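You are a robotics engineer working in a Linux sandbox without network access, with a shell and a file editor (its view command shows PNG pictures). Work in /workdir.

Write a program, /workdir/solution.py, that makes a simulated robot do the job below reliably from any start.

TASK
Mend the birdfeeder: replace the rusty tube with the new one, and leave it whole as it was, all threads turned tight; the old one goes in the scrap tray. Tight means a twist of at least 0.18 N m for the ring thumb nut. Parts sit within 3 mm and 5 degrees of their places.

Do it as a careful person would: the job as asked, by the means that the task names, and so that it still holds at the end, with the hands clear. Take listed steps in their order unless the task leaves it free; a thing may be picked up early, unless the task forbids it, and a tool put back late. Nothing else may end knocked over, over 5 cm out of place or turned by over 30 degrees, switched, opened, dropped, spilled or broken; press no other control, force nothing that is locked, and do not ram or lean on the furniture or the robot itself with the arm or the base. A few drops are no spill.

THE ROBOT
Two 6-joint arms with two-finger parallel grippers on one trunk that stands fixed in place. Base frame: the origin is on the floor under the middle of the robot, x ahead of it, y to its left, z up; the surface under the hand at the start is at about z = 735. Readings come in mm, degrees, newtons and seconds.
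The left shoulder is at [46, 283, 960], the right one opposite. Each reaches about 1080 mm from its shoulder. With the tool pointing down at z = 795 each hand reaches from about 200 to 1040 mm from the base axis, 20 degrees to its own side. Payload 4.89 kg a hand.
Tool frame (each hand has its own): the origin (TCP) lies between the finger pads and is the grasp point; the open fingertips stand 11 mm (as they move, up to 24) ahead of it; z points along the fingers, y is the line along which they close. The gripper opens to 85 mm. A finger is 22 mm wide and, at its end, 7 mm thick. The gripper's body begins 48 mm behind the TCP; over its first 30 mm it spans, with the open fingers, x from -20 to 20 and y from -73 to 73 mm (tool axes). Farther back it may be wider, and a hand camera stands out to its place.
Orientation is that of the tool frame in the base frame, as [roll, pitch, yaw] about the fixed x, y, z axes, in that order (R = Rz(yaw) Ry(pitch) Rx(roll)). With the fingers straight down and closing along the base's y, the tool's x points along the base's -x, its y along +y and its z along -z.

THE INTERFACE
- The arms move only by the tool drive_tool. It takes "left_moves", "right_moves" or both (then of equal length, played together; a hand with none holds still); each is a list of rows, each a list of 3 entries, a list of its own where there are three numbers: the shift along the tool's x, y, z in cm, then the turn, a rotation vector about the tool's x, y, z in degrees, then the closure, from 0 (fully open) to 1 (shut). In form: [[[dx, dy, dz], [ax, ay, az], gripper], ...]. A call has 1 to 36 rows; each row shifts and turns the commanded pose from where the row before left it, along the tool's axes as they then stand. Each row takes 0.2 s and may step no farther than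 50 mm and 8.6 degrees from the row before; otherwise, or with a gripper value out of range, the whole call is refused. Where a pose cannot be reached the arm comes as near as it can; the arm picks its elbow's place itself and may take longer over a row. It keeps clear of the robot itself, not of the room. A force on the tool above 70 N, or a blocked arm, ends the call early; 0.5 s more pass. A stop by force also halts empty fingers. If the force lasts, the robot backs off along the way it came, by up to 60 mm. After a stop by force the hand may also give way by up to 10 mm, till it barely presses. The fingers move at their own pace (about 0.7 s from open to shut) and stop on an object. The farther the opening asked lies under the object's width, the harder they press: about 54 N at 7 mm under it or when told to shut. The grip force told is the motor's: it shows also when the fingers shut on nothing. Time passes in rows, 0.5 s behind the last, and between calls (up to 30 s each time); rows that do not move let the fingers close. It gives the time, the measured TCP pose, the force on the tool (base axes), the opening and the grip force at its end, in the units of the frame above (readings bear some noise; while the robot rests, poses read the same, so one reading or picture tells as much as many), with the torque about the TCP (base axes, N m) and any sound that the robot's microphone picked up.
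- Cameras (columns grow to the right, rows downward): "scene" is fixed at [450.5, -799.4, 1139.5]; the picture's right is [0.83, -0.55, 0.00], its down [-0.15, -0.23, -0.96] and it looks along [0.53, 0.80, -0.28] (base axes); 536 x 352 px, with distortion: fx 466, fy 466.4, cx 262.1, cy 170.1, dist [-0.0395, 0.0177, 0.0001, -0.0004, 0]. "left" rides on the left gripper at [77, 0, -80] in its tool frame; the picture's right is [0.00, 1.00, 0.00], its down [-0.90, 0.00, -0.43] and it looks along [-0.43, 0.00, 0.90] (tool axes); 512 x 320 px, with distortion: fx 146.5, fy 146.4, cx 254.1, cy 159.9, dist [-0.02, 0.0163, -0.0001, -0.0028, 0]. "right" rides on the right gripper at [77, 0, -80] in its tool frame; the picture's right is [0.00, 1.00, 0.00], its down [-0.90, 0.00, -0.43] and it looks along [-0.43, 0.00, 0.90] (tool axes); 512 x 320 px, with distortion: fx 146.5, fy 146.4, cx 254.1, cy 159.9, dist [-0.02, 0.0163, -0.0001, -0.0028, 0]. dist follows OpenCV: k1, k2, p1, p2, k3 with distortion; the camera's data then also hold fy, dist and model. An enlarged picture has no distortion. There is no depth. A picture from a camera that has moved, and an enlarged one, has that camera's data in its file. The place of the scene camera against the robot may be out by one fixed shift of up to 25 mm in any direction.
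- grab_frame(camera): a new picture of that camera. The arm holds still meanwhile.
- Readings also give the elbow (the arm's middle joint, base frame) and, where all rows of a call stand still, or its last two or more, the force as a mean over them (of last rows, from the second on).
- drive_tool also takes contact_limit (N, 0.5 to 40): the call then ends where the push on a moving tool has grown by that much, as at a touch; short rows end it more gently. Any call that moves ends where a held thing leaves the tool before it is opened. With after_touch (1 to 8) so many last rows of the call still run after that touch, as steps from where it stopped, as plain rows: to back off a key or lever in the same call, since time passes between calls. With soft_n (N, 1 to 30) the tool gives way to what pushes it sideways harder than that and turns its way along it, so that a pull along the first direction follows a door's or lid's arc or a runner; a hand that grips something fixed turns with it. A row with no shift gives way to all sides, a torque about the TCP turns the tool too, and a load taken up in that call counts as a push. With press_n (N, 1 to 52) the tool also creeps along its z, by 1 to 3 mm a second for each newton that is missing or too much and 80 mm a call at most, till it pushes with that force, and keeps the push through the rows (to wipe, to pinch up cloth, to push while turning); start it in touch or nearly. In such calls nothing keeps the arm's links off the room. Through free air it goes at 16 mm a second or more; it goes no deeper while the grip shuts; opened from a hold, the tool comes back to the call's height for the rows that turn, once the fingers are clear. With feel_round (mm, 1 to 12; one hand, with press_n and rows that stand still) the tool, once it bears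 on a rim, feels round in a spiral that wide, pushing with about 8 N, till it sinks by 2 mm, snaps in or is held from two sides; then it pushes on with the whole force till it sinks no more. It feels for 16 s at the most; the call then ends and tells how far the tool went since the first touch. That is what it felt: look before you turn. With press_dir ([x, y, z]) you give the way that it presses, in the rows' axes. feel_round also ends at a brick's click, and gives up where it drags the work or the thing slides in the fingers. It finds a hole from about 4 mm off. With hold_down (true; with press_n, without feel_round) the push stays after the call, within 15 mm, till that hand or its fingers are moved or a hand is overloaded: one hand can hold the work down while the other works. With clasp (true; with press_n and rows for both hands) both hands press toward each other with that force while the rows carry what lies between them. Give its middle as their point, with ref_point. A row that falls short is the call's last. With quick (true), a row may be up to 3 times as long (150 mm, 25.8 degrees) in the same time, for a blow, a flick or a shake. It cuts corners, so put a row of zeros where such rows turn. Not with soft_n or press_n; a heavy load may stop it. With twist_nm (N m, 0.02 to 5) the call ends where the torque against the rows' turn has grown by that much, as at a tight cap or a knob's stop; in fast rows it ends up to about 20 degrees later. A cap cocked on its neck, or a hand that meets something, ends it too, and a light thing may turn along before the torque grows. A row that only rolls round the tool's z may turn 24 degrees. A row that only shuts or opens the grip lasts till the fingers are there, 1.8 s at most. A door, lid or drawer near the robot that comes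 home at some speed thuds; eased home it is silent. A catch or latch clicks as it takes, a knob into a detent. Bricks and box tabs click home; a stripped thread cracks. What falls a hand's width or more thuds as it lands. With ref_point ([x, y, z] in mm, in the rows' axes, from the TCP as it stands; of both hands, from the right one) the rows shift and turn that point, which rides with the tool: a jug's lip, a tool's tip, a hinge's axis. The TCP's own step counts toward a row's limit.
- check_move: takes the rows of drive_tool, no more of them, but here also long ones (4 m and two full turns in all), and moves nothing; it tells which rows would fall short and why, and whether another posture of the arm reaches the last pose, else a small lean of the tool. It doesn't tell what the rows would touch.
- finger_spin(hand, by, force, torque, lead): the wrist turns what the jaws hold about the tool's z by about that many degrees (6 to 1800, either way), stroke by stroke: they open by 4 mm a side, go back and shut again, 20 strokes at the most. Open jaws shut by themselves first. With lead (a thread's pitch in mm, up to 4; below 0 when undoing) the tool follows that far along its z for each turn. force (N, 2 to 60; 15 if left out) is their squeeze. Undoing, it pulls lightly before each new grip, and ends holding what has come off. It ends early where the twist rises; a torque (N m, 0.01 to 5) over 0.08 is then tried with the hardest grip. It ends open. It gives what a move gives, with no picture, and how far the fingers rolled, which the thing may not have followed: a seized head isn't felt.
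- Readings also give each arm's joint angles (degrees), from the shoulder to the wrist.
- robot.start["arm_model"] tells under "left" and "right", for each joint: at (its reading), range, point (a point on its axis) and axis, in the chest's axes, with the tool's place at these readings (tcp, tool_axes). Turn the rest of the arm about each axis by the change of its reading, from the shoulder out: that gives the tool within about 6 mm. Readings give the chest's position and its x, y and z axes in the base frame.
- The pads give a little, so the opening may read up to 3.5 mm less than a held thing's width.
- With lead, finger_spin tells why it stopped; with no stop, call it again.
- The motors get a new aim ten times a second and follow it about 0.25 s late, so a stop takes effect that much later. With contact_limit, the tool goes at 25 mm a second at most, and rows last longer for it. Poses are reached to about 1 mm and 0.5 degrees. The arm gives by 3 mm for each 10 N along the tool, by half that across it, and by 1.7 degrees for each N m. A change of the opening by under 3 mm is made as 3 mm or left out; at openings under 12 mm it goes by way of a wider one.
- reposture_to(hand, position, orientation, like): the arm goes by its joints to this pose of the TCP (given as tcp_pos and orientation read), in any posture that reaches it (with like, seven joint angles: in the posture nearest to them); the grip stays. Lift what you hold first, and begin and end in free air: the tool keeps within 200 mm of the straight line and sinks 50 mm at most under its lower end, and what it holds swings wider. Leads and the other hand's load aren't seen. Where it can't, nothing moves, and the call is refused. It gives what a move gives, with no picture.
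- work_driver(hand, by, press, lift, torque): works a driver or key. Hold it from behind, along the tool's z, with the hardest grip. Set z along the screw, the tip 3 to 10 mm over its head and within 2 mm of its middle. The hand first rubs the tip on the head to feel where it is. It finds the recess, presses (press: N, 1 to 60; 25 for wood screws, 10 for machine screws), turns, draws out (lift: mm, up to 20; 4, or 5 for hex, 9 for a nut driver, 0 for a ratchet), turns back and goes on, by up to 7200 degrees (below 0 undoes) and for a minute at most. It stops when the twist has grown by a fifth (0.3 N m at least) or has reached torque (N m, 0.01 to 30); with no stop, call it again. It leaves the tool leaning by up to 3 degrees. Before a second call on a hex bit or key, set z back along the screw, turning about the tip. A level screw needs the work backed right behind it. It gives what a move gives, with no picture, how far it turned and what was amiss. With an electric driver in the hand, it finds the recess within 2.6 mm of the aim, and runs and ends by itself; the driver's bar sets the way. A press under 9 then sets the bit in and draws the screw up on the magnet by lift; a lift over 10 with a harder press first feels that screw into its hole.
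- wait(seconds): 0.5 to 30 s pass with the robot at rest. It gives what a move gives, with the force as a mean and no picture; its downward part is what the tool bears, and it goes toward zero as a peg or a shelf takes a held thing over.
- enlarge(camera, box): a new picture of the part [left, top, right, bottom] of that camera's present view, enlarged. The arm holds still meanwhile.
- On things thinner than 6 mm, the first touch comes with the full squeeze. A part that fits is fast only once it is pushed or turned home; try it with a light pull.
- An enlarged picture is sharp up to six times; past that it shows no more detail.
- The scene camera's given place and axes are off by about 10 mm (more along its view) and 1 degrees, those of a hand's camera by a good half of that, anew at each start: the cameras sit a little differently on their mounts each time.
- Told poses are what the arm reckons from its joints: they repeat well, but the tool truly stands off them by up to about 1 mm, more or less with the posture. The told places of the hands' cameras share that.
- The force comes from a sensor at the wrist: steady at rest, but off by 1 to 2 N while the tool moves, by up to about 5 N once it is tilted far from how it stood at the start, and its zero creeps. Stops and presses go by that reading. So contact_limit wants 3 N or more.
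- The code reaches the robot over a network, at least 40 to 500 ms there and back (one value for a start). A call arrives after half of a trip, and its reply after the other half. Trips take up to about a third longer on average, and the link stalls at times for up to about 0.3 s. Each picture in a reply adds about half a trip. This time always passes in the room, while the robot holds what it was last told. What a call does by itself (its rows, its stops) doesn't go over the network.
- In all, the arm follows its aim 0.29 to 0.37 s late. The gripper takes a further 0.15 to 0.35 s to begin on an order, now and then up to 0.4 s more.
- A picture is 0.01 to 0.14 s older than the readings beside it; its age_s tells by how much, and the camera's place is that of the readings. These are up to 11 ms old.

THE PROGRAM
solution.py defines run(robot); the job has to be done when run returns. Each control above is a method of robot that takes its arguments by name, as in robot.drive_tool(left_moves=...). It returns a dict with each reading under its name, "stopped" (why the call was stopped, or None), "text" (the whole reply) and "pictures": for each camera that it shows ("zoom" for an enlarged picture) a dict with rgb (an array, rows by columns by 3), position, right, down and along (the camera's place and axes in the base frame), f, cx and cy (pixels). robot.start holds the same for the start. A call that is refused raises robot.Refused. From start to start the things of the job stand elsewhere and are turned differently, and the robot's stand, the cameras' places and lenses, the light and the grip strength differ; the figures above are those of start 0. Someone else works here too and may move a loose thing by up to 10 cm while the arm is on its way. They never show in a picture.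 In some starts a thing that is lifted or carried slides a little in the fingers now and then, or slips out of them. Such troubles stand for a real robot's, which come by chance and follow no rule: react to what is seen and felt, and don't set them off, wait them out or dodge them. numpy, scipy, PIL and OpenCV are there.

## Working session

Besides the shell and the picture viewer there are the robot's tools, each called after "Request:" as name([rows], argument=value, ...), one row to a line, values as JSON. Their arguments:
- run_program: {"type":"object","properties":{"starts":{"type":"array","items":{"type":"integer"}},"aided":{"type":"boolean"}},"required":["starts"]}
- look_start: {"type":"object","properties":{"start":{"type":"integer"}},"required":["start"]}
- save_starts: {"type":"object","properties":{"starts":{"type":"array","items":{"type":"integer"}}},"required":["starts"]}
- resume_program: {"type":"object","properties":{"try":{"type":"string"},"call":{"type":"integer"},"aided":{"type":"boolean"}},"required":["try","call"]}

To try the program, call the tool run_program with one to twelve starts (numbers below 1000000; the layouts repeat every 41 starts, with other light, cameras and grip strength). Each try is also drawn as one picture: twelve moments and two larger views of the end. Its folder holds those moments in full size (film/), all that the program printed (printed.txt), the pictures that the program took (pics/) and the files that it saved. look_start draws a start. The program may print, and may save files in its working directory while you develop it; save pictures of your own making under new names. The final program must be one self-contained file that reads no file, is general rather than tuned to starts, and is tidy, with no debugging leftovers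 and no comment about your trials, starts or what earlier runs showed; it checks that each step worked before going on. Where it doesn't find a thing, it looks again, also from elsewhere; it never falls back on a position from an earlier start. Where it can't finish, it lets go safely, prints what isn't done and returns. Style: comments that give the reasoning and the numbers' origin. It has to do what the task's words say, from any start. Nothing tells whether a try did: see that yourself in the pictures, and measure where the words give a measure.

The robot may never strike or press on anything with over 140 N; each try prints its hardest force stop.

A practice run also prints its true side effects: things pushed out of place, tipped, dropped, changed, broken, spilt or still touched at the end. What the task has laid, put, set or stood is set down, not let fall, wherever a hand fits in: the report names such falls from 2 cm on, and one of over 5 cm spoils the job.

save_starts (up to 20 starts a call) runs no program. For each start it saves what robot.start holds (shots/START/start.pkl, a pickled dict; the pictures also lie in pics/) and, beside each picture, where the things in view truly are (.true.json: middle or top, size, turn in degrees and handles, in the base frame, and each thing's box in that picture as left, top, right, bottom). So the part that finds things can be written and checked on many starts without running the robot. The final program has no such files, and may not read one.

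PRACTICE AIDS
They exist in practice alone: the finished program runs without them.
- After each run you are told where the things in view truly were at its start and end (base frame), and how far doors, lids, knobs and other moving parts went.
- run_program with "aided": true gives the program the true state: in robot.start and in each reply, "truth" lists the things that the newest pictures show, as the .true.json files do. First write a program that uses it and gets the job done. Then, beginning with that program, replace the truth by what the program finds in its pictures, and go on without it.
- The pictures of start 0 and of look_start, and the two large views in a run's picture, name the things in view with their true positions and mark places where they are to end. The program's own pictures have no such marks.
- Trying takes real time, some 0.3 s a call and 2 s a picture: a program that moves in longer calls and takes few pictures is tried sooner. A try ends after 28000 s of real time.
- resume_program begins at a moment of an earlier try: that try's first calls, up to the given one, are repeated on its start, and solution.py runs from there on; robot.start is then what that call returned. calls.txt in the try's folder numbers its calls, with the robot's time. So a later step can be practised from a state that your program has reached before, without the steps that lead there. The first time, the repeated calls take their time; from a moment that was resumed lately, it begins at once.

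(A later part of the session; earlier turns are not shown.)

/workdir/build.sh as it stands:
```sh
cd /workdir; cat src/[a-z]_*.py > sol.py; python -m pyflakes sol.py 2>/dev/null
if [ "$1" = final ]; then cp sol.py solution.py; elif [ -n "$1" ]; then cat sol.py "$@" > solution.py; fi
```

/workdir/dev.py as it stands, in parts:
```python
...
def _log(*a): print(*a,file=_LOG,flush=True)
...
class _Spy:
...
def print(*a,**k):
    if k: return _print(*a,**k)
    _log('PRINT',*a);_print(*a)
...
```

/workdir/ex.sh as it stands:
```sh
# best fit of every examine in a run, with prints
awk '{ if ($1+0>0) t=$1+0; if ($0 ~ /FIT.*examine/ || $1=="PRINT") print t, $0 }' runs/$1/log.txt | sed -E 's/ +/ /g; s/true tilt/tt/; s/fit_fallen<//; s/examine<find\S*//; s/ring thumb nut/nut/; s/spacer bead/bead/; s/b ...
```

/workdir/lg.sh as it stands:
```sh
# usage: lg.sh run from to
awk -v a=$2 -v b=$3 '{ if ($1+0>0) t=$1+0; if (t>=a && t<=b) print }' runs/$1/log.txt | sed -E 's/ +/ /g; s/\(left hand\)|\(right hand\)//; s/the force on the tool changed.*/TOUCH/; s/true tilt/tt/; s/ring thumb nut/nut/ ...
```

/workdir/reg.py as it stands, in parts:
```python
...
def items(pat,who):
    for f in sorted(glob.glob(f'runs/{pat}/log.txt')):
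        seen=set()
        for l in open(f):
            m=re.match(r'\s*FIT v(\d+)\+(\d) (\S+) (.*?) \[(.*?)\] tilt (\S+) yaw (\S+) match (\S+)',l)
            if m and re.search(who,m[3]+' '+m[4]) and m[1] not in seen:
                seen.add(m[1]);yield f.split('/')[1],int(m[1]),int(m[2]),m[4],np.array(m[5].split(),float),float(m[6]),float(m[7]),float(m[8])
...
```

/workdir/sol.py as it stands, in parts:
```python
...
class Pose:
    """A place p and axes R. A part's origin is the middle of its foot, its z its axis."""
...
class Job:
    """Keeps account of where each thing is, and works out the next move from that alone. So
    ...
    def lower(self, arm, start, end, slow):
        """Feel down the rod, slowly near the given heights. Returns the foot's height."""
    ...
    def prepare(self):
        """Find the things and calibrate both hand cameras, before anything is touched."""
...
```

```bash
cd /workdir && for s in 48 63 66 78 189 177 185 179 116 180 157 191; do echo "== $s"; grep -E "FIT.*new tube|PRINT" runs/029_start$s/log.txt | sed -E 's/ +/ /g' | cut -c1-200; done
```

```text
== 48
 FIT v20+3 examine<find<prepare new tube [940.6 176.6 735. ] tilt 0.0 yaw 0 match 0.08 err [107.6 -43.4 0. ] true tilt 0 yaw 52.0 #5
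 FIT v20+3 fit_fallen<examine<find new tube [1030. 201.5 824.1] tilt 104.7 yaw -174 match 0.10 err [183. -50.5 43.9] true tilt 0 yaw 52.0 #6
 FIT v20+3 fit_fallen<examine<find new tube [1028.1 197.8 849.8] tilt 96.2 yaw 117 match 0.08 err [164.2 -40.4 74.9] true tilt 0 yaw 52.0 #7
 FIT v20+3 fit_fallen<examine<find new tube [1031.5 166.1 776.1] tilt 40.5 yaw 54 match 0.07 err [176.2 -46.9 32.5] true tilt 0 yaw 52.0 #8
 FIT v20+3 fit_fallen<examine<find new tube [942.6 183.8 736.5] tilt 74.1 yaw 96 match 0.10 err [144.2 -36.9 -24.6] true tilt 0 yaw 52.0 #9
 FIT v20+3 fit_fallen<examine<find new tube [943.7 189.5 731.6] tilt 72.0 yaw -176 match 0.11 err [144.6 -34.8 -28.3] true tilt 0 yaw 52.0 #10
 FIT v24+3 examine<find<prepare new tube [835. 220.3 735. ] tilt 0.0 yaw 0 match 0.80 err [2. 0.3 0. ] true tilt 0 yaw 52.0 #11
PRINT Done: the feeder is whole with its new tube, and the rusty one is in the tray.
== 63
 FIT v20+3 examine<find<prepare new tube [890.4 341.2 735. ] tilt 0.0 yaw 0 match 0.48 err [-0.6 0.2 0. ] true tilt 0 yaw 67.0 #5
 FIT v20+3 fit_fallen<examine<find new tube [889.3 340.7 736.2] tilt 0.4 yaw 37 match 0.60 err [-1.4 -0.3 1.2] true tilt 0 yaw 67.0 #6
 FIT v20+3 fit_fallen<examine<find new tube [889.9 340.8 803. ] tilt 179.1 yaw 100 match 0.39 err [-1.5 -0.5 -3.9] true tilt 0 yaw 67.0 #7
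 FIT v20+3 fit_fallen<examine<find new tube [889.5 340.8 736.3] tilt 0.2 yaw -78 match 0.60 err [-1.3 -0.3 1.3] true tilt 0 yaw 67.0 #8
 FIT v20+3 fit_fallen<examine<find new tube [890.1 340.8 802.9] tilt 179.2 yaw -90 match 0.41 err [-1.5 -0.3 -4.1] true tilt 0 yaw 67.0 #9
 FIT v20+3 fit_fallen<examine<find new tube [890. 340.5 803.1] tilt 179.0 yaw -55 match 0.41 err [-1.7 -0.3 -3.9] true tilt 0 yaw 67.0 #10
 FIT v24+3 examine<find<prepare new tube [991. 284. 735.] tilt 0.0 yaw 0 match 0.07 err [100. -57. 0.] true tilt 0 yaw 67.0 #11
 FIT v24+3 fit_fallen<examine<find new tube [1061. 340.5 827. ] tilt 90.6 yaw -175 match 0.20 err [172.9 -36.4 55.6] true tilt 0 yaw 67.0 #12
 FIT v24+3 fit_fallen<examine<find new tube [1081.6 259.7 793.7] tilt 82.3 yaw 4 match 0.13 err [189.4 -45.6 27.6] true tilt 0 yaw 67.0 #13
 FIT v24+3 fit_fallen<examine<find new tube [1073.7 257.7 806.9] tilt 84.5 yaw 177 match 0.15 err [181.5 -47.5 39.3] true tilt 0 yaw 67.0 #14
 FIT v24+3 fit_fallen<examine<find new tube [1070. 260.7 818.8] tilt 88.4 yaw 5 match 0.15 err [173.9 -44.7 48.8] true tilt 0 yaw 67.0 #15
 FIT v24+3 fit_fallen<examine<find new tube [1072.1 337.5 798.3] tilt 85.5 yaw 3 match 0.15 err [180.6 -39.4 30.1] true tilt 0 yaw 67.0 #16
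 FIT v28+3 examine<find<prepare new tube [952.3 659.2 735. ] tilt 0.0 yaw 0 match 0.06 err [ 61.3 318.2 0. ] true tilt 0 yaw 67.0 #17
 FIT v28+3 fit_fallen<examine<find new tube [961.8 605.8 838.9] tilt 94.0 yaw -147 match 0.08 err [ 91.3 235.4 65.3] true tilt 0 yaw 67.0 #18
 FIT v28+3 fit_fallen<examine<find new tube [987.2 630.9 837.1] tilt 87.7 yaw -176 match 0.11 err [ 94.8 253.9 67.5] true tilt 0 yaw 67.0 #19
 FIT v28+3 fit_fallen<examine<find new tube [988.6 622.3 824.6] tilt 82.2 yaw 162 match 0.09 err [ 82.4 249.1 58.5] true tilt 0 yaw 67.0 #20
 FIT v28+3 fit_fallen<examine<find new tube [990.1 622.2 829.3] tilt 99.5 yaw -33 match 0.09 err [ 81. 250.7 52.4] true tilt 0 yaw 67.0 #21
 FIT v28+3 fit_fallen<examine<find new tube [974. 607.6 839.2] tilt 125.8 yaw -18 match 0.09 err [ 89. 238. 47.1] true tilt 0 yaw 67.0 #22
PRINT Done: the feeder is whole with its new tube, and the rusty one is in the tray.
== 66
 FIT v20+3 examine<find<prepare new tube [833.8 211. 735. ] tilt 0.0 yaw 0 match 0.07 err [224.8 130. 0. ] true tilt 0 yaw 7.0 #5
 FIT v20+3 fit_fallen<examine<find new tube [874.9 189. 819.8] tilt 104.9 yaw 91 match 0.08 err [300.1 114.3 39.5] true tilt 0 yaw 7.0 #6
 FIT v20+3 fit_fallen<examine<find new tube [865.6 200.1 835.4] tilt 97.7 yaw -90 match 0.10 err [292.3 119.2 59.5] true tilt 0 yaw 7.0 #7
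 FIT v20+3 fit_fallen<examine<find new tube [889.1 152.9 804.6] tilt 79.0 yaw 113 match 0.12 err [291.6 105.3 40.5] true tilt 0 yaw 7.0 #8
 FIT v20+3 fit_fallen<examine<find new tube [928.1 225.1 823.5] tilt 102.1 yaw 148 match 0.10 err [301.1 113.8 44.9] true tilt 0 yaw 7.0 #9
 FIT v20+3 fit_fallen<examine<find new tube [888.6 170.4 802.3] tilt 73.5 yaw -37 match 0.11 err [295.3 120.1 41.5] true tilt 0 yaw 7.0 #10
 FIT v24+3 examine<find<prepare new tube [608.9 80.7 735. ] tilt 0.0 yaw 0 match 0.53 err [-0.1 -0.3 0. ] true tilt 0 yaw 7.0 #11
 FIT v24+3 fit_fallen<examine<find new tube [608.7 80.9 802.5] tilt 179.0 yaw 41 match 0.39 err [-0.9 -0.1 -4.5] true tilt 0 yaw 7.0 #12
 FIT v24+3 fit_fallen<examine<find new tube [608.6 81. 802.7] tilt 179.1 yaw -22 match 0.38 err [-0.9 -0.3 -4.3] true tilt 0 yaw 7.0 #13
 FIT v24+3 fit_fallen<examine<find new tube [607.7 80.7 736. ] tilt 0.7 yaw -78 match 0.61 err [-0.8 -0.2 1. ] true tilt 0 yaw 7.0 #14
 FIT v24+3 fit_fallen<examine<find new tube [608.5 80.9 802.7] tilt 179.1 yaw -90 match 0.38 err [-1. -0.3 -4.3] true tilt 0 yaw 7.0 #15
 FIT v24+3 fit_fallen<examine<find new tube [607.9 80.8 736. ] tilt 0.5 yaw -97 match 0.62 err [-0.7 -0.1 1. ] true tilt 0 yaw 7.0 #16
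PRINT Done: the feeder is whole with its new tube, and the rusty one is in the tray.
== 78
 FIT v20+3 examine<find<prepare new tube [1007.4 98.6 735. ] tilt 0.0 yaw 0 match 0.08 err [329.4 155.6 0. ] true tilt 0 yaw 76.0 #4
 FIT v20+3 fit_fallen<examine<find new tube [1073.7 47.3 818.4] tilt 87.5 yaw -26 match 0.13 err [412.1 136.3 49. ] true tilt 0 yaw 76.0 #5
 FIT v20+3 fit_fallen<examine<find new tube [1072.4 97.2 846.5] tilt 131.4 yaw -17 match 0.05 err [419.9 145.4 51.7] true tilt 0 yaw 76.0 #6
 FIT v20+3 fit_fallen<examine<find new tube [1100.7 131.4 801.1] tilt 91.1 yaw -10 match 0.20 err [416.6 152.9 29.4] true tilt 0 yaw 76.0 #7
 FIT v20+3 fit_fallen<examine<find new tube [1094.1 132.4 823.5] tilt 93.4 yaw 166 match 0.17 err [408.4 154.3 50.4] true tilt 0 yaw 76.0 #8
 FIT v20+3 fit_fallen<examine<find new tube [1071.1 48.6 814.8] tilt 88.3 yaw -25 match 0.13 err [407.8 138.5 44.8] true tilt 0 yaw 76.0 #9
 FIT v24+3 examine<find<prepare new tube [676.8 -57.6 735. ] tilt 0.0 yaw 0 match 0.60 err [-1.2 -0.6 0. ] true tilt 0 yaw 76.0 #10
 FIT v24+3 fit_fallen<examine<find new tube [677. -57.7 802.6] tilt 178.9 yaw -35 match 0.40 err [-1.7 -0.8 -4.4] true tilt 0 yaw 76.0 #11
 FIT v24+3 fit_fallen<examine<find new tube [675.8 -57.7 735.9] tilt 1.1 yaw 169 match 0.61 err [-1.5 -0.5 0.9] true tilt 0 yaw 76.0 #12
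 FIT v24+3 fit_fallen<examine<find new tube [677. -57.6 802.6] tilt 178.9 yaw 2 match 0.44 err [-1.6 -0.4 -4.4] true tilt 0 yaw 76.0 #13
 FIT v24+3 fit_fallen<examine<find new tube [676.7 -57.9 735.6] tilt 0.4 yaw 166 match 0.61 err [-1.4 -0.7 0.6] true tilt 0 yaw 76.0 #14
 FIT v24+3 fit_fallen<examine<find new tube [676.8 -57.7 735.4] tilt 0.2 yaw -129 match 0.66 err [-1.3 -0.7 0.4] true tilt 0 yaw 76.0 #15
PRINT Done: the feeder is whole with its new tube, and the rusty one is in the tray.
== 189
 FIT v20+3 examine<find<prepare new tube [833.2 211.3 735. ] tilt 0.0 yaw 0 match 0.08 err [224.2 130.3 0. ] true tilt 0 yaw 7.0 #5
 FIT v20+3 fit_fallen<examine<find new tube [922.6 169. 777.6] tilt 51.0 yaw 1 match 0.05 err [294.8 108.7 29.2] true tilt 0 yaw 7.0 #6
 FIT v20+3 fit_fallen<examine<find new tube [920.1 231. 818.8] tilt 98.7 yaw -177 match 0.14 err [299.8 116.2 42.4] true tilt 0 yaw 7.0 #7
 FIT v20+3 fit_fallen<examine<find new tube [921.2 230.5 820.2] tilt 99.8 yaw 172 match 0.14 err [300.5 116. 43. ] true tilt 0 yaw 7.0 #8
 FIT v20+3 fit_fallen<examine<find new tube [916.6 232.6 811. ] tilt 94.7 yaw -29 match 0.14 err [296.1 117.6 37. ] true tilt 0 yaw 7.0 #9
 FIT v20+3 fit_fallen<examine<find new tube [881.1 177.6 820.2] tilt 66.9 yaw -12 match 0.09 err [277.2 129.4 63.3] true tilt 0 yaw 7.0 #10
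 FIT v24+3 examine<find<prepare new tube [608.3 81.8 735. ] tilt 0.0 yaw 0 match 0.67 err [-0.7 0.8 0. ] true tilt 0 yaw 7.0 #11
 FIT v24+3 fit_fallen<examine<find new tube [608.3 81.6 802.2] tilt 178.9 yaw 41 match 0.45 err [-1.3 0.9 -4.8] true tilt 0 yaw 7.0 #12
 FIT v24+3 fit_fallen<examine<find new tube [607.8 82. 735.4] tilt 0.5 yaw 49 match 0.69 err [-1. 0.8 0.4] true tilt 0 yaw 7.0 #13
 FIT v24+3 fit_fallen<examine<find new tube [608. 81.8 735.3] tilt 0.1 yaw -78 match 0.68 err [-1. 0.8 0.3] true tilt 0 yaw 7.0 #14
 FIT v24+3 fit_fallen<examine<find new tube [608.4 81.6 802.2] tilt 179.1 yaw -90 match 0.45 err [-1.1 0.8 -4.8] true tilt 0 yaw 7.0 #15
 FIT v24+3 fit_fallen<examine<find new tube [608.4 81.7 802.2] tilt 178.8 yaw 53 match 0.46 err [-1.3 0.9 -4.8] true tilt 0 yaw 7.0 #16
PRINT Done: the feeder is whole with its new tube, and the rusty one is in the tray.
== 177
 FIT v20+3 examine<find<prepare new tube [764.8 407.6 735. ] tilt 0.0 yaw 0 match 0.79 err [1.8 0.6 0. ] true tilt 0 yaw 67.0 #8
PRINT Done: the feeder is whole with its new tube, and the rusty one is in the tray.
== 185
 FIT v20+3 examine<find<prepare new tube [859.3 177.9 735. ] tilt 0.0 yaw 0 match 0.55 err [ 1.3 -2.1 0. ] true tilt 0 yaw 7.0 #6
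 FIT v20+3 fit_fallen<examine<find new tube [859.2 177.8 735.5] tilt 0.3 yaw 160 match 0.57 err [ 1.1 -2.1 0.5] true tilt 0 yaw 7.0 #7
 FIT v20+3 fit_fallen<examine<find new tube [859.5 178.1 802.2] tilt 179.0 yaw -99 match 0.38 err [ 0.9 -2.1 -4.7] true tilt 0 yaw 7.0 #8
 FIT v20+3 fit_fallen<examine<find new tube [859.5 177.9 802.2] tilt 178.9 yaw -172 match 0.41 err [ 0.9 -2.1 -4.8] true tilt 0 yaw 7.0 #9
 FIT v20+3 fit_fallen<examine<find new tube [859.2 177.8 735.5] tilt 0.3 yaw -65 match 0.57 err [ 1.1 -2.1 0.5] true tilt 0 yaw 7.0 #10
 FIT v20+3 fit_fallen<examine<find new tube [859.3 177.8 735.2] tilt 0.1 yaw -97 match 0.56 err [ 1.2 -2.1 0.2] true tilt 0 yaw 7.0 #11
 FIT v24+3 examine<find<prepare new tube [933.7 307.9 735. ] tilt 0.0 yaw 0 match 0.06 err [ 75.7 127.9 0. ] true tilt 0 yaw 7.0 #12
 FIT v24+3 fit_fallen<examine<find new tube [943.9 255.8 835.3] tilt 87.2 yaw 142 match 0.07 err [107.4 104.6 66.1] true tilt 0 yaw 7.0 #13
 FIT v24+3 fit_fallen<examine<find new tube [944.5 256.6 837. ] tilt 81.4 yaw 120 match 0.06 err [108.4 104.6 71.4] true tilt 0 yaw 7.0 #14
 FIT v24+3 fit_fallen<examine<find new tube [986.2 295.8 834. ] tilt 91.3 yaw 130 match 0.12 err [100.9 92.5 62.1] true tilt 0 yaw 7.0 #15
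 FIT v24+3 fit_fallen<examine<find new tube [942.9 246.5 824.1] tilt 92.4 yaw -34 match 0.05 err [105.9 95.7 51.6] true tilt 0 yaw 7.0 #16
 FIT v24+3 fit_fallen<examine<find new tube [959.3 296.8 825.6] tilt 88.8 yaw 8 match 0.09 err [105.6 81. 55.4] true tilt 0 yaw 7.0 #17
PRINT Done: the feeder is whole with its new tube, and the rusty one is in the tray.
== 179
 FIT v20+3 examine<find<prepare new tube [645.7 170.2 735. ] tilt 0.0 yaw 0 match 0.48 err [0.7 2.2 0. ] true tilt 0 yaw -14.0 #7
 FIT v20+3 fit_fallen<examine<find new tube [644.5 169.3 803.7] tilt 179.1 yaw -175 match 0.44 err [-1. 1.7 -3.3] true tilt 0 yaw -14.0 #8
 FIT v20+3 fit_fallen<examine<find new tube [644.5 169.5 803.8] tilt 179.2 yaw -101 match 0.43 err [-1. 1.5 -3.2] true tilt 0 yaw -14.0 #9
 FIT v20+3 fit_fallen<examine<find new tube [643.6 170. 737.1] tilt 1.0 yaw -108 match 0.60 err [-0.9 1.6 2.1] true tilt 0 yaw -14.0 #10
 FIT v20+3 fit_fallen<examine<find new tube [644.5 169.3 803.7] tilt 179.2 yaw -7 match 0.44 err [-1. 1.7 -3.3] true tilt 0 yaw -14.0 #11
 FIT v20+3 fit_fallen<examine<find new tube [643.7 169.8 736.9] tilt 0.9 yaw -56 match 0.60 err [-0.8 1.6 1.9] true tilt 0 yaw -14.0 #12
 FIT v24+3 examine<find<prepare new tube [973.4 437.7 735. ] tilt 0.0 yaw 0 match 0.07 err [328.4 269.7 0. ] true tilt 0 yaw -14.0 #13
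 FIT v24+3 fit_fallen<examine<find new tube [1010.8 423.5 836.5] tilt 116.2 yaw -164 match 0.11 err [378.7 225.9 49.6] true tilt 0 yaw -14.0 #14
 FIT v24+3 fit_fallen<examine<find new tube [917.5 418.7 889. ] tilt 116.0 yaw 164 match 0.10 err [273.2 218.4 102.2] true tilt 0 yaw -14.0 #15
 FIT v24+3 fit_fallen<examine<find new tube [978.1 373. 821.7] tilt 64.8 yaw -107 match 0.09 err [355.7 228.5 66. ] true tilt 0 yaw -14.0 #16
 FIT v24+3 fit_fallen<examine<find new tube [1033.8 407.3 833.3] tilt 101.9 yaw -86 match 0.08 err [356.4 225.4 54.9] true tilt 0 yaw -14.0 #17
 FIT v24+3 fit_fallen<examine<find new tube [967.6 428.6 858.5] tilt 99.0 yaw 25 match 0.09 err [341.7 230.7 81.8] true tilt 0 yaw -14.0 #18
 FIT v28+3 examine<find<prepare new tube [964. 105.9 735. ] tilt 0.0 yaw 0 match 0.08 err [319. -62.1 0. ] true tilt 0 yaw -14.0 #19
 FIT v28+3 fit_fallen<examine<find new tube [1024.2 175.8 706.2] tilt 53.1 yaw -29 match 0.05 err [359.1 -12.8 -43.2] true tilt 0 yaw -14.0 #20
 FIT v28+3 fit_fallen<examine<find new tube [978.6 134.4 757.8] tilt 137.9 yaw 157 match 0.05 err [356.5 -26. -39.9] true tilt 0 yaw -14.0 #21
 FIT v28+3 fit_fallen<examine<find new tube [1029.3 146.5 716.9] tilt 45.3 yaw 98 match 0.04 err [359.4 -27.2 -28.8] true tilt 0 yaw -14.0 #22
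 FIT v28+3 fit_fallen<examine<find new tube [981.4 131.9 756.9] tilt 137.7 yaw 86 match 0.05 err [357.6 -24.4 -40.8] true tilt 0 yaw -14.0 #23
 FIT v28+3 fit_fallen<examine<find new tube [1031. 168.9 702. ] tilt 48.0 yaw 96 match 0.04 err [363.4 -13.3 -44.9] true tilt 0 yaw -14.0 #24
PRINT Done: the feeder is whole with its new tube, and the rusty one is in the tray.
== 116
 FIT v20+3 examine<find<prepare new tube [704.2 96.3 735. ] tilt 0.0 yaw 0 match 0.78 err [0.2 1.3 0. ] true tilt 0 yaw -118.0 #6
PRINT Done: the feeder is whole with its new tube, and the rusty one is in the tray.
== 180
 FIT v20+3 examine<find<prepare new tube [887.1 213.1 735. ] tilt 0.0 yaw 0 match 0.74 err [0.1 1.1 0. ] true tilt 0 yaw -47.0 #6
PRINT Done: the feeder is whole with its new tube, and the rusty one is in the tray.
== 157
 FIT v20+3 examine<find<prepare new tube [704.6 95.4 735. ] tilt 0.0 yaw 0 match 0.72 err [0.6 0.4 0. ] true tilt 0 yaw -118.0 #6
PRINT Done: the feeder is whole with its new tube, and the rusty one is in the tray.
== 191
 FIT v20+3 examine<find<prepare new tube [812.6 223.7 735. ] tilt 0.0 yaw 0 match 0.75 err [0.6 0.7 0. ] true tilt 0 yaw 29.0 #4
PRINT Done: the feeder is whole with its new tube, and the rusty one is in the tray.
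```

```bash
cd /workdir && cat rf.py rl.py cz.py vw.py
```

```text
# rf.py pattern regex : replay saved fits; compare with logged result and truth
from reg import *
import collections
def fits(pat,who):
    for f in sorted(glob.glob(f'runs/{pat}/log.txt')):
        for l in open(f):
            m=re.match(r'\s*FIT v(\d+)\+(\d) (\S+) (.*?) \[.*match (\S+).*#(\d+)',l)
            if m and re.search(who,m[3]+' '+m[4]): yield f.split('/')[1],int(m[6]),m[3].split('<')[0]+'<'+m[3].split('<')[1]
def load(run,n):
    f=pickle.load(open(f'runs/{run}/f{n:03d}.pkl','rb'));vs=[lv(run,k) for k in f['views']];th=TH.get(f['thing'],FEEDER)
    return f,[v for v,_ in vs],vs[-1][1],th,[Guess(th,Pose(p,R),s,ax) for p,R,s,ax in f['guesses']],[np.float64(a) for a in f['alike']]
def go(c):
    run,n,who=c;f,views,d,th,gs,alike=load(run,n);p,m=fit(views,gs,alike);t=d['truth'].get(TN[th])
    if not t: return None
    e=lambda p:norm((p(th.middle)-t['centre'])[:2 if th in(DISH,TRAY) else 3])
    return who,run[4:],n,f['m'],m,e(Pose(*f['pose'])),e(p)
if __name__=='__main__':
    G=collections.defaultdict(list)
    for r in Pool(2).map(go,list(fits(sys.argv[1],sys.argv[2]))):
        if r: G[r[0]].append(r)
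    np.set_printoptions(precision=2)
    for k,R in G.items():
        a=np.array([r[3:] for r in R])
        print(k,len(R),'match',np.percentile(a[:,0],[0,50]),'->',np.percentile(a[:,1],[0,50]),'err',np.percentile(a[:,2],[50,90,100]),'->',np.percentile(a[:,3],[50,90,100]),[r[1:3] for r in sorted(R,key=lambda r:r[5]-r[6])[:2]])
import pickle,glob,sys,numpy as np,cv2
from sol import *
from pm import mosaic
np.set_printoptions(precision=1,suppress=True,linewidth=170)
def lv(run,n,mount=None):
    d=pickle.load(open(f'runs/{run}/v{n:03d}.pkl','rb'))
    return View(d['pic'],d['tint'],d['mount'] if mount is None else mount,Pose(d['p'],d['R']),d['w']),d
def draw(v,th,pose,size=None):
    im=v.rgb.astype(np.uint8).copy()
    for P in th.at(pose): cv2.polylines(im,[cv2.convexHull((v.project(P)*16).astype(np.int32))],True,(0,255,255),1,cv2.LINE_AA,4)
    if size: im=cv2.getRectSubPix(im,(size,size),tuple(v.project(pose(th.middle))))
    return im[::-1,::-1]
TN={COLLAR:'brass collar',ROOF:'feeder roof',BEAD:'spacer bead',NUT:'ring thumb nut',OLD_TUBE:'rusty tube',NEW_TUBE:'new tube',DISH:'birdfeeder dish',TRAY:'scrap tray'}
def tpose(d,th):
    t=d['truth'][TN[th]];return Pose([*t['centre'][:2],t['foot_top_z'][0]],turn(Z*(t['yaw']+90*(th is TRAY))))
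def looks(pat,who):
    for f in sorted(glob.glob(f'runs/{pat}/log.txt')):
        seen=set()
        for l in open(f):
            m=re.match(r'\s*FIT v(\d+)\+0 (\S+) (.*?) \[',l)
            if m and re.search(who,m[2]+' '+m[3]) and m[1] not in seen:
                seen.add(m[1]);yield f.split('/')[1],int(m[1])
import re
PAL=dict(table=(120,60,140),green=(0,160,0),gold=(255,200,0),cream=(255,255,255),rust=(130,50,0),orange=(255,90,0),silver=(90,200,255))
def masks(v,th=None,pose=None):
    im=np.zeros(v.rgb.shape,np.uint8)
    for k in ('table','silver','cream','green','orange','rust','gold'): im[v.masks[k]]=PAL[k]
    if th:
        own,back=v.evidence(th,pose.p)
        im[own&~v.masks[th.colour]]//=2;im[own&~v.masks[th.colour]]+=np.array([0,90,0],np.uint8)
        for P in th.at(pose): cv2.polylines(im,[cv2.convexHull((v.project(P)*16).astype(np.int32))],True,(255,0,0),1,cv2.LINE_AA,4)
    return im[::-1,::-1]
# cz.py size run:n:THING ... zoom on a thing by truth
from reg import *
S=int(sys.argv[1]);ims=[]
for a in sys.argv[2:]:
    run,n,th=a.split(':');th=globals()[th];v,d=lv(run,int(n));t=d['truth'][TN[th]];c=np.array(t['centre'])
    k=S/(v.scale(c)*th.size*2.5);im=cv2.resize(v.rgb.astype(np.uint8),None,fx=k,fy=k,interpolation=cv2.INTER_CUBIC)
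    im=(255*(im/255.)**0.75).astype(np.uint8)
    ims.append((f"{run[4:]} {n} tilt {t['tilt']} sl {angle(v.eye.p-c,Z):.0f}",cv2.getRectSubPix(im,(S,S),tuple(k*v.project(c)))[::-1,::-1]))
mosaic(ims,'v/a.png',4,1)
# vw.py run:n0[:count] ... mosaic of views
from rl import *
ims=[]
for a in sys.argv[1:]:
    run,n0,*c=a.split(':')
    for n in range(int(n0),int(n0)+int(c[0] if c else 4)):
        v,d=lv(run,n);im=(255*(v.rgb/255)**0.8).astype(np.uint8)[::-1,::-1]
        ims.append((f'{run[4:]} {n}',im[:,66:446]))
mosaic(ims,'v/a.png',4,1)
```

```bash
cd /workdir && cat runs/022_start63/printed.txt; cat runs/022_start66/printed.txt; wc -l runs/022_start63/calls.txt runs/022_start66/calls.txt; head -5 runs/022_start63/calls.txt | cut -c1-300; cat up.py; ls runs/022_start63 | head
```

```text
Trying again: the left arm fell short of its aim.
Trying again: the left arm fell short of its aim.
Trying again: the left arm fell short of its aim.
Trying again: the left arm fell short of its aim.
Trying again: the left arm fell short of its aim.
Trying again: the roof slipped from the fingers.
Trying again: the roof slipped from the fingers.
Trying again: the roof slipped from the fingers.
Done: the feeder is whole with its new tube, and the rusty one is in the tray.
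Trying again: the left arm fell short of its aim.
Done: the feeder is whole with its new tube, and the rusty one is in the tray.
 1109 runs/022_start63/calls.txt
  516 runs/022_start66/calls.txt
 1625 total
1 2.1 s drive_tool
2 2.4 s enlarge
3 4.4 s drive_tool
4 4.6 s enlarge
5 6.6 s drive_tool
# helpers for unaided runs: load pics/*.png + json
import json,glob,sys
from rl import *
def pic(run,name):
    d=json.load(open(f'runs/{run}/pics/{name}.json'));d['rgb']=cv2.imread(f'runs/{run}/pics/{name}.png')[...,::-1].copy();return d
def zooms(run): return [f.split('/')[-1][:-5] for f in sorted(glob.glob(f'runs/{run}/pics/*_zoom.json'),key=lambda f:int(f.split('/')[-1].split('_')[0]))]
def tool_of(run,p,side):
    s=pic(run,'000_'+side)
    return camera_pose(p)@Pose([77,0,-80],np.array([[0,1,0],[-.9,0,-.436],[-.436,0,.9]]).T).inverse()
calls.txt
film
film.png
pics
printed.txt
solution.py
```

```bash
cd /workdir && sh lg.sh 029_start63 0 2000 | grep -v FIT | tail -40
```

```text
 2.0 l move<survey<prepare n6 [419.4 299.6 1120.1] [-179.9 0.2 -177.6] F [-0.6 0.2 0.1] Mz 0.0 w 85.1 0.0 j 0.2 
 4.2 r move<survey<prepare n5 [419.4 -299.7 1119.1] [-179.9 0.1 178. ] F [-0.2 0.6 0.3] Mz 0.0 w 85.1 0.1 j -0.1 
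 6.4 l travel<hover<scan n5 [519.5 199.8 1044.4] [179.7 -0.1 169.4] F [-1.2 0.7 0. ] Mz -0.02 w 85.1 0.0 j -0.1 
 9.3 l travel<hover<scan n8 [780. 199.8 1044.9] [179.8 -0.2 173.1] F [-1. 0.2 0.3] Mz 0.0 w 85.1 0.1 j -0.1 
 12.8 l travel<retire<use n11 [419.8 300.4 1118.7] [-179.8 0.2 -177.7] F [-0.1 0.5 0.5] Mz 0.0 w 85.1 0.0 j -0.2 
 15.9 r travel<hover<scan n11 [780.6 -199.9 1045. ] [180. -0.1 -173.3] F [-0.1 -0.1 -0.4] Mz -0.01 w 85.1 0.1 j 0.0 
 18.8 r travel<hover<scan n8 [520.2 -200. 1044.4] [-179.8 0.4 -169.7] F [0.4 0.3 -0.2] Mz 0.01 w 85.1 0.2 j 0.1 
 22.1 r travel<hover<calibrate n10 [722.7 76.3 980.4] [-179.9 37.8 -152.5] F [-1.8 2.3 -0.1] Mz -0.2 w 85.1 0.0 j 0.0 
 25.9 r travel<hover<calibrate n13 [784.7 107.6 980.5] [158.1 1.6 122.1] F [-1.8 1.6 0. ] Mz -0.09 w 85.1 0.1 j 85.0 
 29.3 r travel<hover<calibrate n10 [813.2 122.5 980. ] [173.6 -11.2 58.2] F [-0.9 0.8 -0.2] Mz -0.02 w 85.1 0.0 j 149.8 
 37.8 r travel<hover<calibrate n36 [812.8 123. 980.5] [-167.2 -2.7 -51.3] F [-1. 0.9 -0.5] Mz -0.03 w 85.1 0.0 j -101.5 
 40.0 r travel<hover<calibrate n7 [813. 122.8 980.1] [-173.5 -11. -3. ] F [-0.8 0.7 -0.1] Mz -0.03 w 85.1 0.1 j -150.2 
 43.3 r travel<hover<calibrate n10 [784.7 108.7 980.1] [-158. 1.8 -66.8] F [-0.8 1.7 -0.5] Mz -0.09 w 85.1 0.1 j -85.4 
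 47.1 r travel<hover<calibrate n13 [784.5 108.7 980.2] [179.9 22.3 -152.8] F [-1.1 1.4 -0.1] Mz -0.08 w 85.1 0.1 j 0.3 
 51.9 r travel<retire<use n17 [420.9 -301.6 1119.5] [179.9 -0.1 178.2] F [0. 0.4 0. ] Mz -0.01 w 85.1 0.0 j -0.7 
 54.7 l travel<hover<calibrate n10 [707.3 173.4 980.4] [-179.8 37.9 170.5] F [-0.8 0.6 -0.9] Mz -0.02 w 85.1 0.0 j 0.1 
 58.6 l travel<hover<calibrate n13 [775.5 161.7 979.8] [158. 2. 84.8] F [-0.6 0.3 0.1] Mz 0.0 w 85.1 0.0 j -85.2 
 61.9 l travel<hover<calibrate n10 [816.8 155.2 979.7] [174.9 -8.6 20.6] F [-1.2 -0.3 0.1] Mz 0.03 w 85.1 0.1 j -150.2 
 70.3 l travel<hover<calibrate n36 [817.2 155.2 980.1] [-170.2 -1.8 -88.5] F [-0.6 0.3 -0.3] Mz -0.01 w 85.1 0.0 j 101.3 
 72.6 l travel<hover<calibrate n7 [817.8 155. 980.9] [-174.8 -8.6 -39.8] F [-0.7 -0.4 -0.2] Mz 0.0 w 85.1 0.1 j 150.3 
 75.9 l travel<hover<calibrate n10 [775.9 162.7 980.5] [-158. 1.8 -104.4] F [-0.1 0.2 -0.4] Mz -0.02 w 85.1 0.0 j 84.8 
 79.8 l travel<hover<calibrate n13 [775.7 162.5 980.1] [-179.9 22.1 170.2] F [-0.9 -0.1 -0.7] Mz 0.0 w 85.1 0.0 j -0.2 
 82.5 l travel<hover<scan n7 [847.6 349.8 1045.3] [-179.8 0. -175.5] F [-0.3 -0.4 0.4] Mz -0.01 w 85.1 0.0 j -0.3 
 86.0 l travel<hover<examine n11 [855.4 466.1 1045.5] [-173.3 26. 131.8] F [-0.8 0.3 0.1] Mz 0.06 w 85.1 0.1 j -70.1 
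 89.4 l travel<hover<examine n11 [746.4 331.6 1045.1] [179.8 32. -176.3] F [-0.4 0.1 0. ] Mz 0.03 w 85.1 0.0 j -0.1 
 93.0 l travel<hover<examine n11 [873.5 210.3 1044.7] [173.5 26.1 -123.4] F [-0.5 1. -0.2] Mz -0.07 w 85.1 0.0 j 70.2 
 95.6 l travel<hover<examine n7 [806.9 335. 1045.3] [-168.5 18.8 -144.3] F [-0.5 0. -0.1] Mz -0.01 w 85.1 0.0 j 30.1 
 116.1 l travel<hover<examine n15 [944.9 406.9 1044.9] [-173.9 26.4 125.4] F [-0.9 0.5 0.1] Mz 0.03 w 85.1 0.0 j -70.3 
 119.8 l travel<hover<examine n12 [826.7 279.4 1045. ] [180. 32. 179.8] F [-0.7 0.7 -0.7] Mz -0.05 w 85.1 0.1 j 0.3 
 123.2 l travel<hover<examine n11 [892.8 150.3 1043.5] [-176.4 30.9 -122.4] F [-0.3 0.1 -0.7] Mz -0.02 w 85.1 0.0 j 70.0 
 125.9 l travel<hover<examine n7 [887.1 278.8 1046.2] [-168.5 19. -148.6] F [-0.7 0.3 -0.2] Mz -0.01 w 85.1 0.1 j 30.0 
 144.9 l travel<hover<examine n15 [669.8 670.3 1045.4] [152.3 38.5 135.8] F [-0.6 0.5 -0.8] Mz -0.01 w 85.1 0.1 j -70.3 
 148.3 l travel<hover<examine n11 [796.2 584.2 1044.5] [-179.9 31.9 -157.1] F [-0.7 0.7 -0.7] Mz -0.05 w 85.1 0.1 j 0.1 
 151.8 l travel<hover<examine n11 [923.1 498.1 1045.8] [179.9 29.4 -101.2] F [-0.3 0.1 -0.2] Mz -0.04 w 85.1 0.0 j 69.9 
 154.4 l travel<hover<examine n7 [851.8 607.1 1045. ] [-168.4 18.8 -125.5] F [-0.2 -0.1 0.1] Mz 0.01 w 85.1 0.1 j 29.7 
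 170.7 l travel<hover<scan n9 [892.8 319.4 1044.8] [179.8 3.2 -177.7] F [-0.6 0.3 0.1] Mz -0.01 w 85.1 0.1 j 0.0 
PRINT Done: the feeder is whole with its new tube, and the rusty one is in the tray.
 174.8 l travel<retire n14 [420.1 299.7 1119.6] [179.9 0. -177.6] F [-0.1 0.9 -0.2] Mz -0.02 w 85.1 0.1 j 0.3 
```

```bash
cd /workdir && cat > stress.py <<'E'

# dev: sweep the whole table and examine every sighting; tell why a move falls short
def fit_fallen(views,thing,floor,span,alike): return Pose(floor),0
def _needed(self,thing,pose): return 2
Job.needed=_needed
_drv=_Spy.drive_tool
def _drive(s,**k):
    try:
        c=s.r.check_move(**{a:b for a,b in k.items() if a.endswith('_moves')})
        if 'short' in c['text'] and 'no row' not in c['text'].lower(): _log('CHECK',c['text'][:600].replace('\n',' | '))
    except Exception as e: _log('CHECK refused',e)
    rep=_drv(s,**k);h='left' if 'left_moves' in k else 'right'
    _log('     joints',np.array(rep[h+'_joint angles']),'elbow',np.array(rep[h+'_elbow']))
    return rep
_Spy.drive_tool=_drive
_hover0=Job.hover
def _hover(self,*a,**k):
    try: return _hover0(self,*a,**k)
    except Setback as e:
        print('HOVER',e,a[1:],k);return False
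Job.hover=_hover
def _work(self):
    self.prepare()
Job.work=_work
E
sh build.sh dev.py stress.py
```

```text
(no output)
```

Request:
run_program(starts=[63,66], aided=true)

```text
start 63: the program ran to its end; ended at 395 s after 304 calls; force stops 0; side effects: none; picture: runs/030_start63/film.png
truly, at the start (base frame, mm): new tube middle [891.0, 341.0, 771.0], turned 67.0 degrees; feeder roof middle [850.0, 150.0, 844.0], turned -90.0 degrees; spacer bead middle [850.0, 150.0, 866.0], turned -90.0 degrees; ring thumb nut middle [850.0, 150.0, 893.0], turned -90.0 degrees; rusty tube middle [850.0, 150.0, 782.0], turned -90.0 degrees; scrap top [875.0, -140.0, 739.0], turned -90.0 degrees
truly, at the end (base frame, mm): new tube middle [891.0, 341.0, 771.0], turned 67.0 degrees; feeder roof middle [850.0, 150.0, 844.0], turned -90.0 degrees; spacer bead middle [850.0, 150.0, 866.0], turned -90.0 degrees; ring thumb nut middle [850.0, 150.0, 893.0], turned -90.0 degrees; rusty tube middle [850.0, 150.0, 782.0], turned -90.0 degrees; scrap top [875.0, -140.0, 739.0], turned -90.0 degrees
HOVER the left arm fell short of its aim (array([502., 546., 770.]), np.float64(275.0), 32, 0, 0) {}
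HOVER the left arm fell short of its aim (array([502., 374., 770.]), np.float64(275.0), 32, 0, 0) {}
Done: the feeder is whole with its new tube, and the rusty one is in the tray.

start 66: the program ran to its end; ended at 360 s after 308 calls; force stops 0; side effects: none; picture: runs/030_start66/film.png
truly, at the start (base frame, mm): new tube middle [609.0, 81.0, 771.0], turned 7.0 degrees; feeder roof middle [800.0, 0.0, 844.0], turned -90.0 degrees; spacer bead middle [800.0, 0.0, 866.0], turned -90.0 degrees; ring thumb nut middle [800.0, 0.0, 893.0], turned -90.0 degrees; rusty tube middle [800.0, 0.0, 782.0], turned -90.0 degrees; scrap top [825.0, -290.0, 739.0], turned -90.0 degrees; scrap tray middle [825.0, -290.0, 752.0], turned -90.0 degrees
truly, at the end (base frame, mm): new tube middle [609.0, 81.0, 771.0], turned 7.0 degrees; feeder roof middle [800.0, 0.0, 844.0], turned -90.0 degrees; ring thumb nut middle [800.0, 0.0, 893.0], turned -90.0 degrees; rusty tube middle [800.0, 0.0, 782.0], turned -90.0 degrees; scrap top [825.0, -290.0, 739.0], turned -90.0 degrees
HOVER the left arm fell short of its aim (array([666., 602., 770.]), np.float64(275.0), 10, -25, 70) {}
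HOVER the left arm fell short of its aim (array([458., 394., 770.]), np.float64(275.0), 10, -25, 70) {}
HOVER the left arm fell short of its aim (array([458., 394., 770.]), np.float64(275.0), 32, 0, 0) {}
HOVER the left arm fell short of its aim (array([458., 290., 770.]), np.float64(275.0), 32, 0, 0) {}
HOVER the left arm fell short of its aim (array([526., 602., 770.]), np.float64(275.0), 10, -25, 70) {}
HOVER the left arm fell short of its aim (array([458., 510., 770.]), np.float64(275.0), 10, -25, 70) {}
HOVER the left arm fell short of its aim (array([458., 510., 770.]), np.float64(275.0), 32, 0, 0) {}
HOVER the right arm fell short of its aim (array([ 686., -602.,  770.]), np.float64(275.0), 10, 25, -70) {}
HOVER the right arm fell short of its aim (array([ 542., -602.,  770.]), np.float64(275.0), 10, 25, -70) {}
Done: the feeder is whole with its new tube, and the rusty one is in the tray.
```

```bash
cd /workdir && grep -B7 -A2 "PRINT HOVER" runs/030_start63/log.txt | sed -E 's/ +/ /g' | cut -c1-700; echo ======; grep -B4 "PRINT HOVER" runs/030_start66/log.txt | sed -E 's/ +/ /g' | cut -c1-600
```

```text
 joints [ -7.6 -36.4 0. 136.8 122.3 89.8 29.8] elbow [-189.1 379.9 1302. ]
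 FIT v57+3 examine<find<prepare new tube [478.5 344.8 735. ] tilt 0.0 yaw 0 match 0.06 err [-412.5 3.8 0. ] true tilt 0 yaw 67.0 #13
 244.9 l _drive<travel<hover n15 [ 387.7 625.7 1045. ] [-163.3 21. -175.2] F [-0.1 0.3 -0.4] Mz -0.02 w 85.1 0.0 j -70.1 
 joints [-70.1 -20.5 0. 122.8 94.8 64.5 -70.1] elbow [ 16. 276.9 1358. ]
CHECK left hand would fall short: row 9, 10, 11 (row 9: the arm would meet the robot's body; short by 8.0 mm and 1.0 degrees; another posture of the arm reaches the last pose)
 248.2 l _drive<travel<hover n11 [ 364.5 491.9 1045.6] [-173.8 27.5 -146.5] F [-0.4 0.9 -0.9] Mz -0.05 w 85.1 0.1 j -16.2 
 joints [-51.3 -51.8 0. 142.6 115.5 76. -16.2] elbow [-143.9 154.9 1223. ]
PRINT HOVER the left arm fell short of its aim (array([502., 546., 770.]), np.float64(275.0), 32, 0, 0) {}
 252.1 l _drive<travel<hover n14 [ 526.9 409.1 1043.5] [ 165.9 23.5 -111.8] F [-0.2 0.7 0.3] Mz -0.03 w 85.1 0.0 j 70.5 
 joints [ -1.7 1.3 0. 106.3 103.1 116.8 70.5] elbow [ 69.8 413.1 1384.9]
--
 joints [ 32.6 -6.1 0. 118.7 134.6 90. 30. ] elbow [ 17.9 438.9 1383. ]
 FIT v70+3 examine<find<prepare new tube [490.1 -15.7 735. ] tilt 0.0 yaw 0 match 0.06 err [-400.9 -356.7 0. ] true tilt 0 yaw 67.0 #16
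 300.5 l _drive<travel<hover n15 [ 423.5 489.9 1044.5] [-162.2 20.8 165.9] F [-0.7 0.7 -0.6] Mz 0.02 w 85.1 0.1 j -70.6 
 joints [-51.2 -23.3 0. 124.4 92.4 64.2 -70.6] elbow [ -39.9 283.9 1350. ]
CHECK left hand would fall short: row 8, 9, 10, 11, 12 (row 8: the arm would meet the robot's body; short by 15.0 mm and 3.0 degrees; another posture of the arm reaches the last pose)
 303.6 l _drive<travel<hover n12 [ 372. 403.3 1044.8] [-169.7 23.7 -168.8] F [-0.3 0.6 -0.5] Mz -0.04 w 85.1 0.1 j -29.7 
 joints [-41.6 -50.2 0. 139.6 104.8 69.3 -29.7] elbow [-179.9 198.2 1232.1]
PRINT HOVER the left arm fell short of its aim (array([502., 374., 770.]), np.float64(275.0), 32, 0, 0) {}
 307.9 l _drive<travel<hover n16 [ 474.6 237. 1045.1] [ 165.5 22.8 -134.7] F [-0.7 0.8 0.2] Mz -0.09 w 85.1 0.0 j 69.8 
 joints [ 20.5 -0.5 0. 107.6 102.3 116.4 69.8] elbow [ 54.1 414.9 1385.1]
======
 FIT v49+3 examine<find<prepare new tube [818.7 240.2 735. ] tilt 0.0 yaw 0 match 0.10 err [209.7 159.2 0. ] true tilt 0 yaw 7.0 #11
CHECK left hand would fall short: row 12, 13, 14, 15, 16, 17, 18, 19, 20, 21, 22, 23, 24, 25 (row 12: the arm would meet the robot's body; short by 20.0 mm and 5.0 degrees; no clear posture reaches the last pose from here; it does with the tool turned by [-8.0, 10.0, -8.0] degrees about the base axes)
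 203.0 l _drive<travel<hover n25 [ 417.8 456.5 1044.9] [173.5 43.9 177.4] F [-0.7 -0.4 -0.5] Mz 0.03 w 85.1 0.0 j -40.4 
 joints [-49.7 -51.5 0. 151. 135. 61.6 -40.4] elbow [-150. 162. 1224.9]
PRINT HOVER the left arm fell short of its aim (array([666., 602., 770.]), np.float64(275.0), 10, -25, 70) {}
--
 joints [ 10.5 1.8 0. 102.5 104.1 90.3 0. ] elbow [ 72. 411.1 1384.9]
CHECK left hand would fall short: row 9, 10, 11, 12, 13, 14, 15, 16, 17, 18, 19, 20 (row 9: the arm would meet the robot's body; short by 9.0 mm and 2.0 degrees; no clear posture reaches the last pose from here; it does with the tool turned by [-12.0, 23.0, -15.0] degrees about the base axes)
 218.6 l _drive<travel<hover n21 [ 357.7 375.5 1044.4] [-174.1 23.1 172.4] F [-0.5 -1. -0.6] Mz 0.07 w 85.1 0.0 j -44.7 
 joints [-38.2 -51.1 0. 138.5 99.6 69.4 -44.7] elbow [-196. 210. 1227.2]
PRINT HOVER the left arm fell short of its aim (array([458., 394., 770.]), np.float64(275.0), 10, -25, 70) {}
CHECK left hand would fall short: row 1, 2, 3, 4, 5, 6, 7 (row 1: the arm would meet the robot's body; short by 9.0 mm and 5.0 degrees; another posture of the arm reaches the last pose)
 219.8 l _drive<travel<hover n7 [ 356.3 374.5 1044.8] [-174.1 23. 173.2] F [-0.4 -0.3 -0.8] Mz 0.01 w 85.1 0.0 j -43.7 
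 joints [-37.9 -51.5 0. 138.6 99.6 69.7 -43.7] elbow [-197.8 210.1 1225.1]
PRINT HOVER the left arm fell short of its aim (array([458., 394., 770.]), np.float64(275.0), 32, 0, 0) {}
--
 joints [-43.3 -28.1 0. 126.3 88.3 64.9 -70.2] elbow [ -81. 277.9 1335. ]
CHECK left hand would fall short: row 5, 6, 7, 8, 9, 10, 11 (row 5: the arm would meet the robot's body; short by 6.0 mm and 2.0 degrees; another posture of the arm reaches the last pose)
 233.9 l _drive<travel<hover n11 [ 353.6 363.4 1045.3] [-165.6 20.5 -179.5] F [-0.4 0.4 -0.5] Mz -0.01 w 85.1 0.0 j -41.0 
 joints [-40.2 -50.4 0. 137.1 93.1 65.9 -41. ] elbow [-186. 203. 1231.1]
PRINT HOVER the left arm fell short of its aim (array([458., 290., 770.]), np.float64(275.0), 32, 0, 0) {}
--
 joints [-17. -5.4 0. 109.6 104. 90. 0. ] elbow [ 23.9 402. 1382.8]
CHECK left hand would fall short: row 8, 9, 10, 11, 12, 13, 14, 15, 17, 18, 19, 20, 21, 22, 23 (row 8: the arm would meet the robot's body; short by 12.0 mm and 5.0 degrees; no clear posture reaches the last pose from here; it does with the tool turned by [-8.0, -7.0, -11.0] degrees about the base axes)
 246.9 l _drive<travel<hover n23 [ 361.4 481.9 1045.6] [-180. 26. -167.8] F [ 0.2 -0.3 0.1] Mz 0.02 w 85.1 0.1 j -37.9 
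 joints [-53. -52.1 0. 141. 109.2 73.3 -37.9] elbow [-136. 148. 1221.]
PRINT HOVER the left arm fell short of its aim (array([526., 602., 770.]), np.float64(275.0), 10, -25, 70) {}
--
 FIT v63+2 examine<find<prepare new tube [520.5 607.3 735. ] tilt 0.0 yaw 0 match 0.02 err [-88.5 526.3 0. ] true tilt 0 yaw 7.0 #15
CHECK left hand would fall short: row 7, 8, 9, 10, 11, 12, 13, 14, 15, 16, 17, 18 (row 7: the arm would meet the robot's body; short by 9.0 mm and 1.0 degrees; no clear posture reaches the last pose from here; it does with the tool turned by [-19.0, 17.0, -16.0] degrees about the base axes)
 258.5 l _drive<travel<hover n18 [ 352.2 530.2 1045.3] [-163.1 22.3 -126.1] F [0.2 0. 0.1] Mz 0.01 w 85.1 0.1 j -11.7 
 joints [-65.7 -52.6 0. 141.2 107.1 69. -11.7] elbow [ -72.9 110. 1217.9]
PRINT HOVER the left arm fell short of its aim (array([458., 510., 770.]), np.float64(275.0), 10, -25, 70) {}
CHECK left hand would fall short: row 1, 2, 3, 4, 5 (row 1: the arm would meet the robot's body; short by 29.0 mm and 2.0 degrees; another posture of the arm reaches the last pose)
 259.7 l _drive<travel<hover n5 [ 352.1 530.3 1045.2] [-163.2 22.3 -126.1] F [ 0. -0.1 -0.2] Mz 0.02 w 85.1 0.1 j -11.6 
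 joints [-65.6 -52.5 0. 141.1 107.1 69.1 -11.6] elbow [ -72.9 110. 1218.9]
PRINT HOVER the left arm fell short of its aim (array([458., 510., 770.]), np.float64(275.0), 32, 0, 0) {}
--
 joints [-28. -13.1 0. 130.2 149.5 90. -0.2] elbow [ -22. -369. 1374.]
CHECK right hand would fall short: row 7, 8, 9, 10, 11, 12, 13, 14, 15, 16, 17, 18 (row 7: the arm would meet the robot's body; short by 5.0 mm and 1.0 degrees; no clear posture reaches the last pose from here; it does with the tool turned by [1.0, 15.0, -1.0] degrees about the base axes)
 342.0 r _drive<travel<hover n18 [ 402.2 -539.7 1045. ] [178.1 44.7 163.3] F [ 0.3 0.6 -1.1] Mz -0.11 w 85.1 0.0 j -42.3 
 joints [-67.8 -52. 0. 150.1 128.4 55.3 -42.3] elbow [ -60. -107.1 1221.8]
PRINT HOVER the right arm fell short of its aim (array([ 686., -602., 770.]), np.float64(275.0), 10, 25, -70) {}
--
 joints [-36. -39.2 0. 142.8 135.6 89.8 -0.5] elbow [-153.2 -256. 1289. ]
CHECK right hand would fall short: row 3, 4, 5, 6, 7, 8, 9, 10, 11, 12, 13, 14, 15, 16 (row 3: the arm would meet the robot's body; short by 11.0 mm and 2.0 degrees; no clear posture reaches the last pose from here; it does with the tool turned by [6.0, 29.0, 1.0] degrees about the base axes)
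 354.5 r _drive<travel<hover n16 [ 373.1 -513.7 1044.6] [176.9 34.3 145.7] F [ 0.4 0.3 -0.6] Mz -0.07 w 85.1 0.0 j -14.5 
 joints [-51.5 -51.6 0. 146.5 127.1 77.4 -14.5] elbow [-142. -155.1 1223.9]
PRINT HOVER the right arm fell short of its aim (array([ 542., -602., 770.]), np.float64(275.0), 10, 25, -70) {}
```

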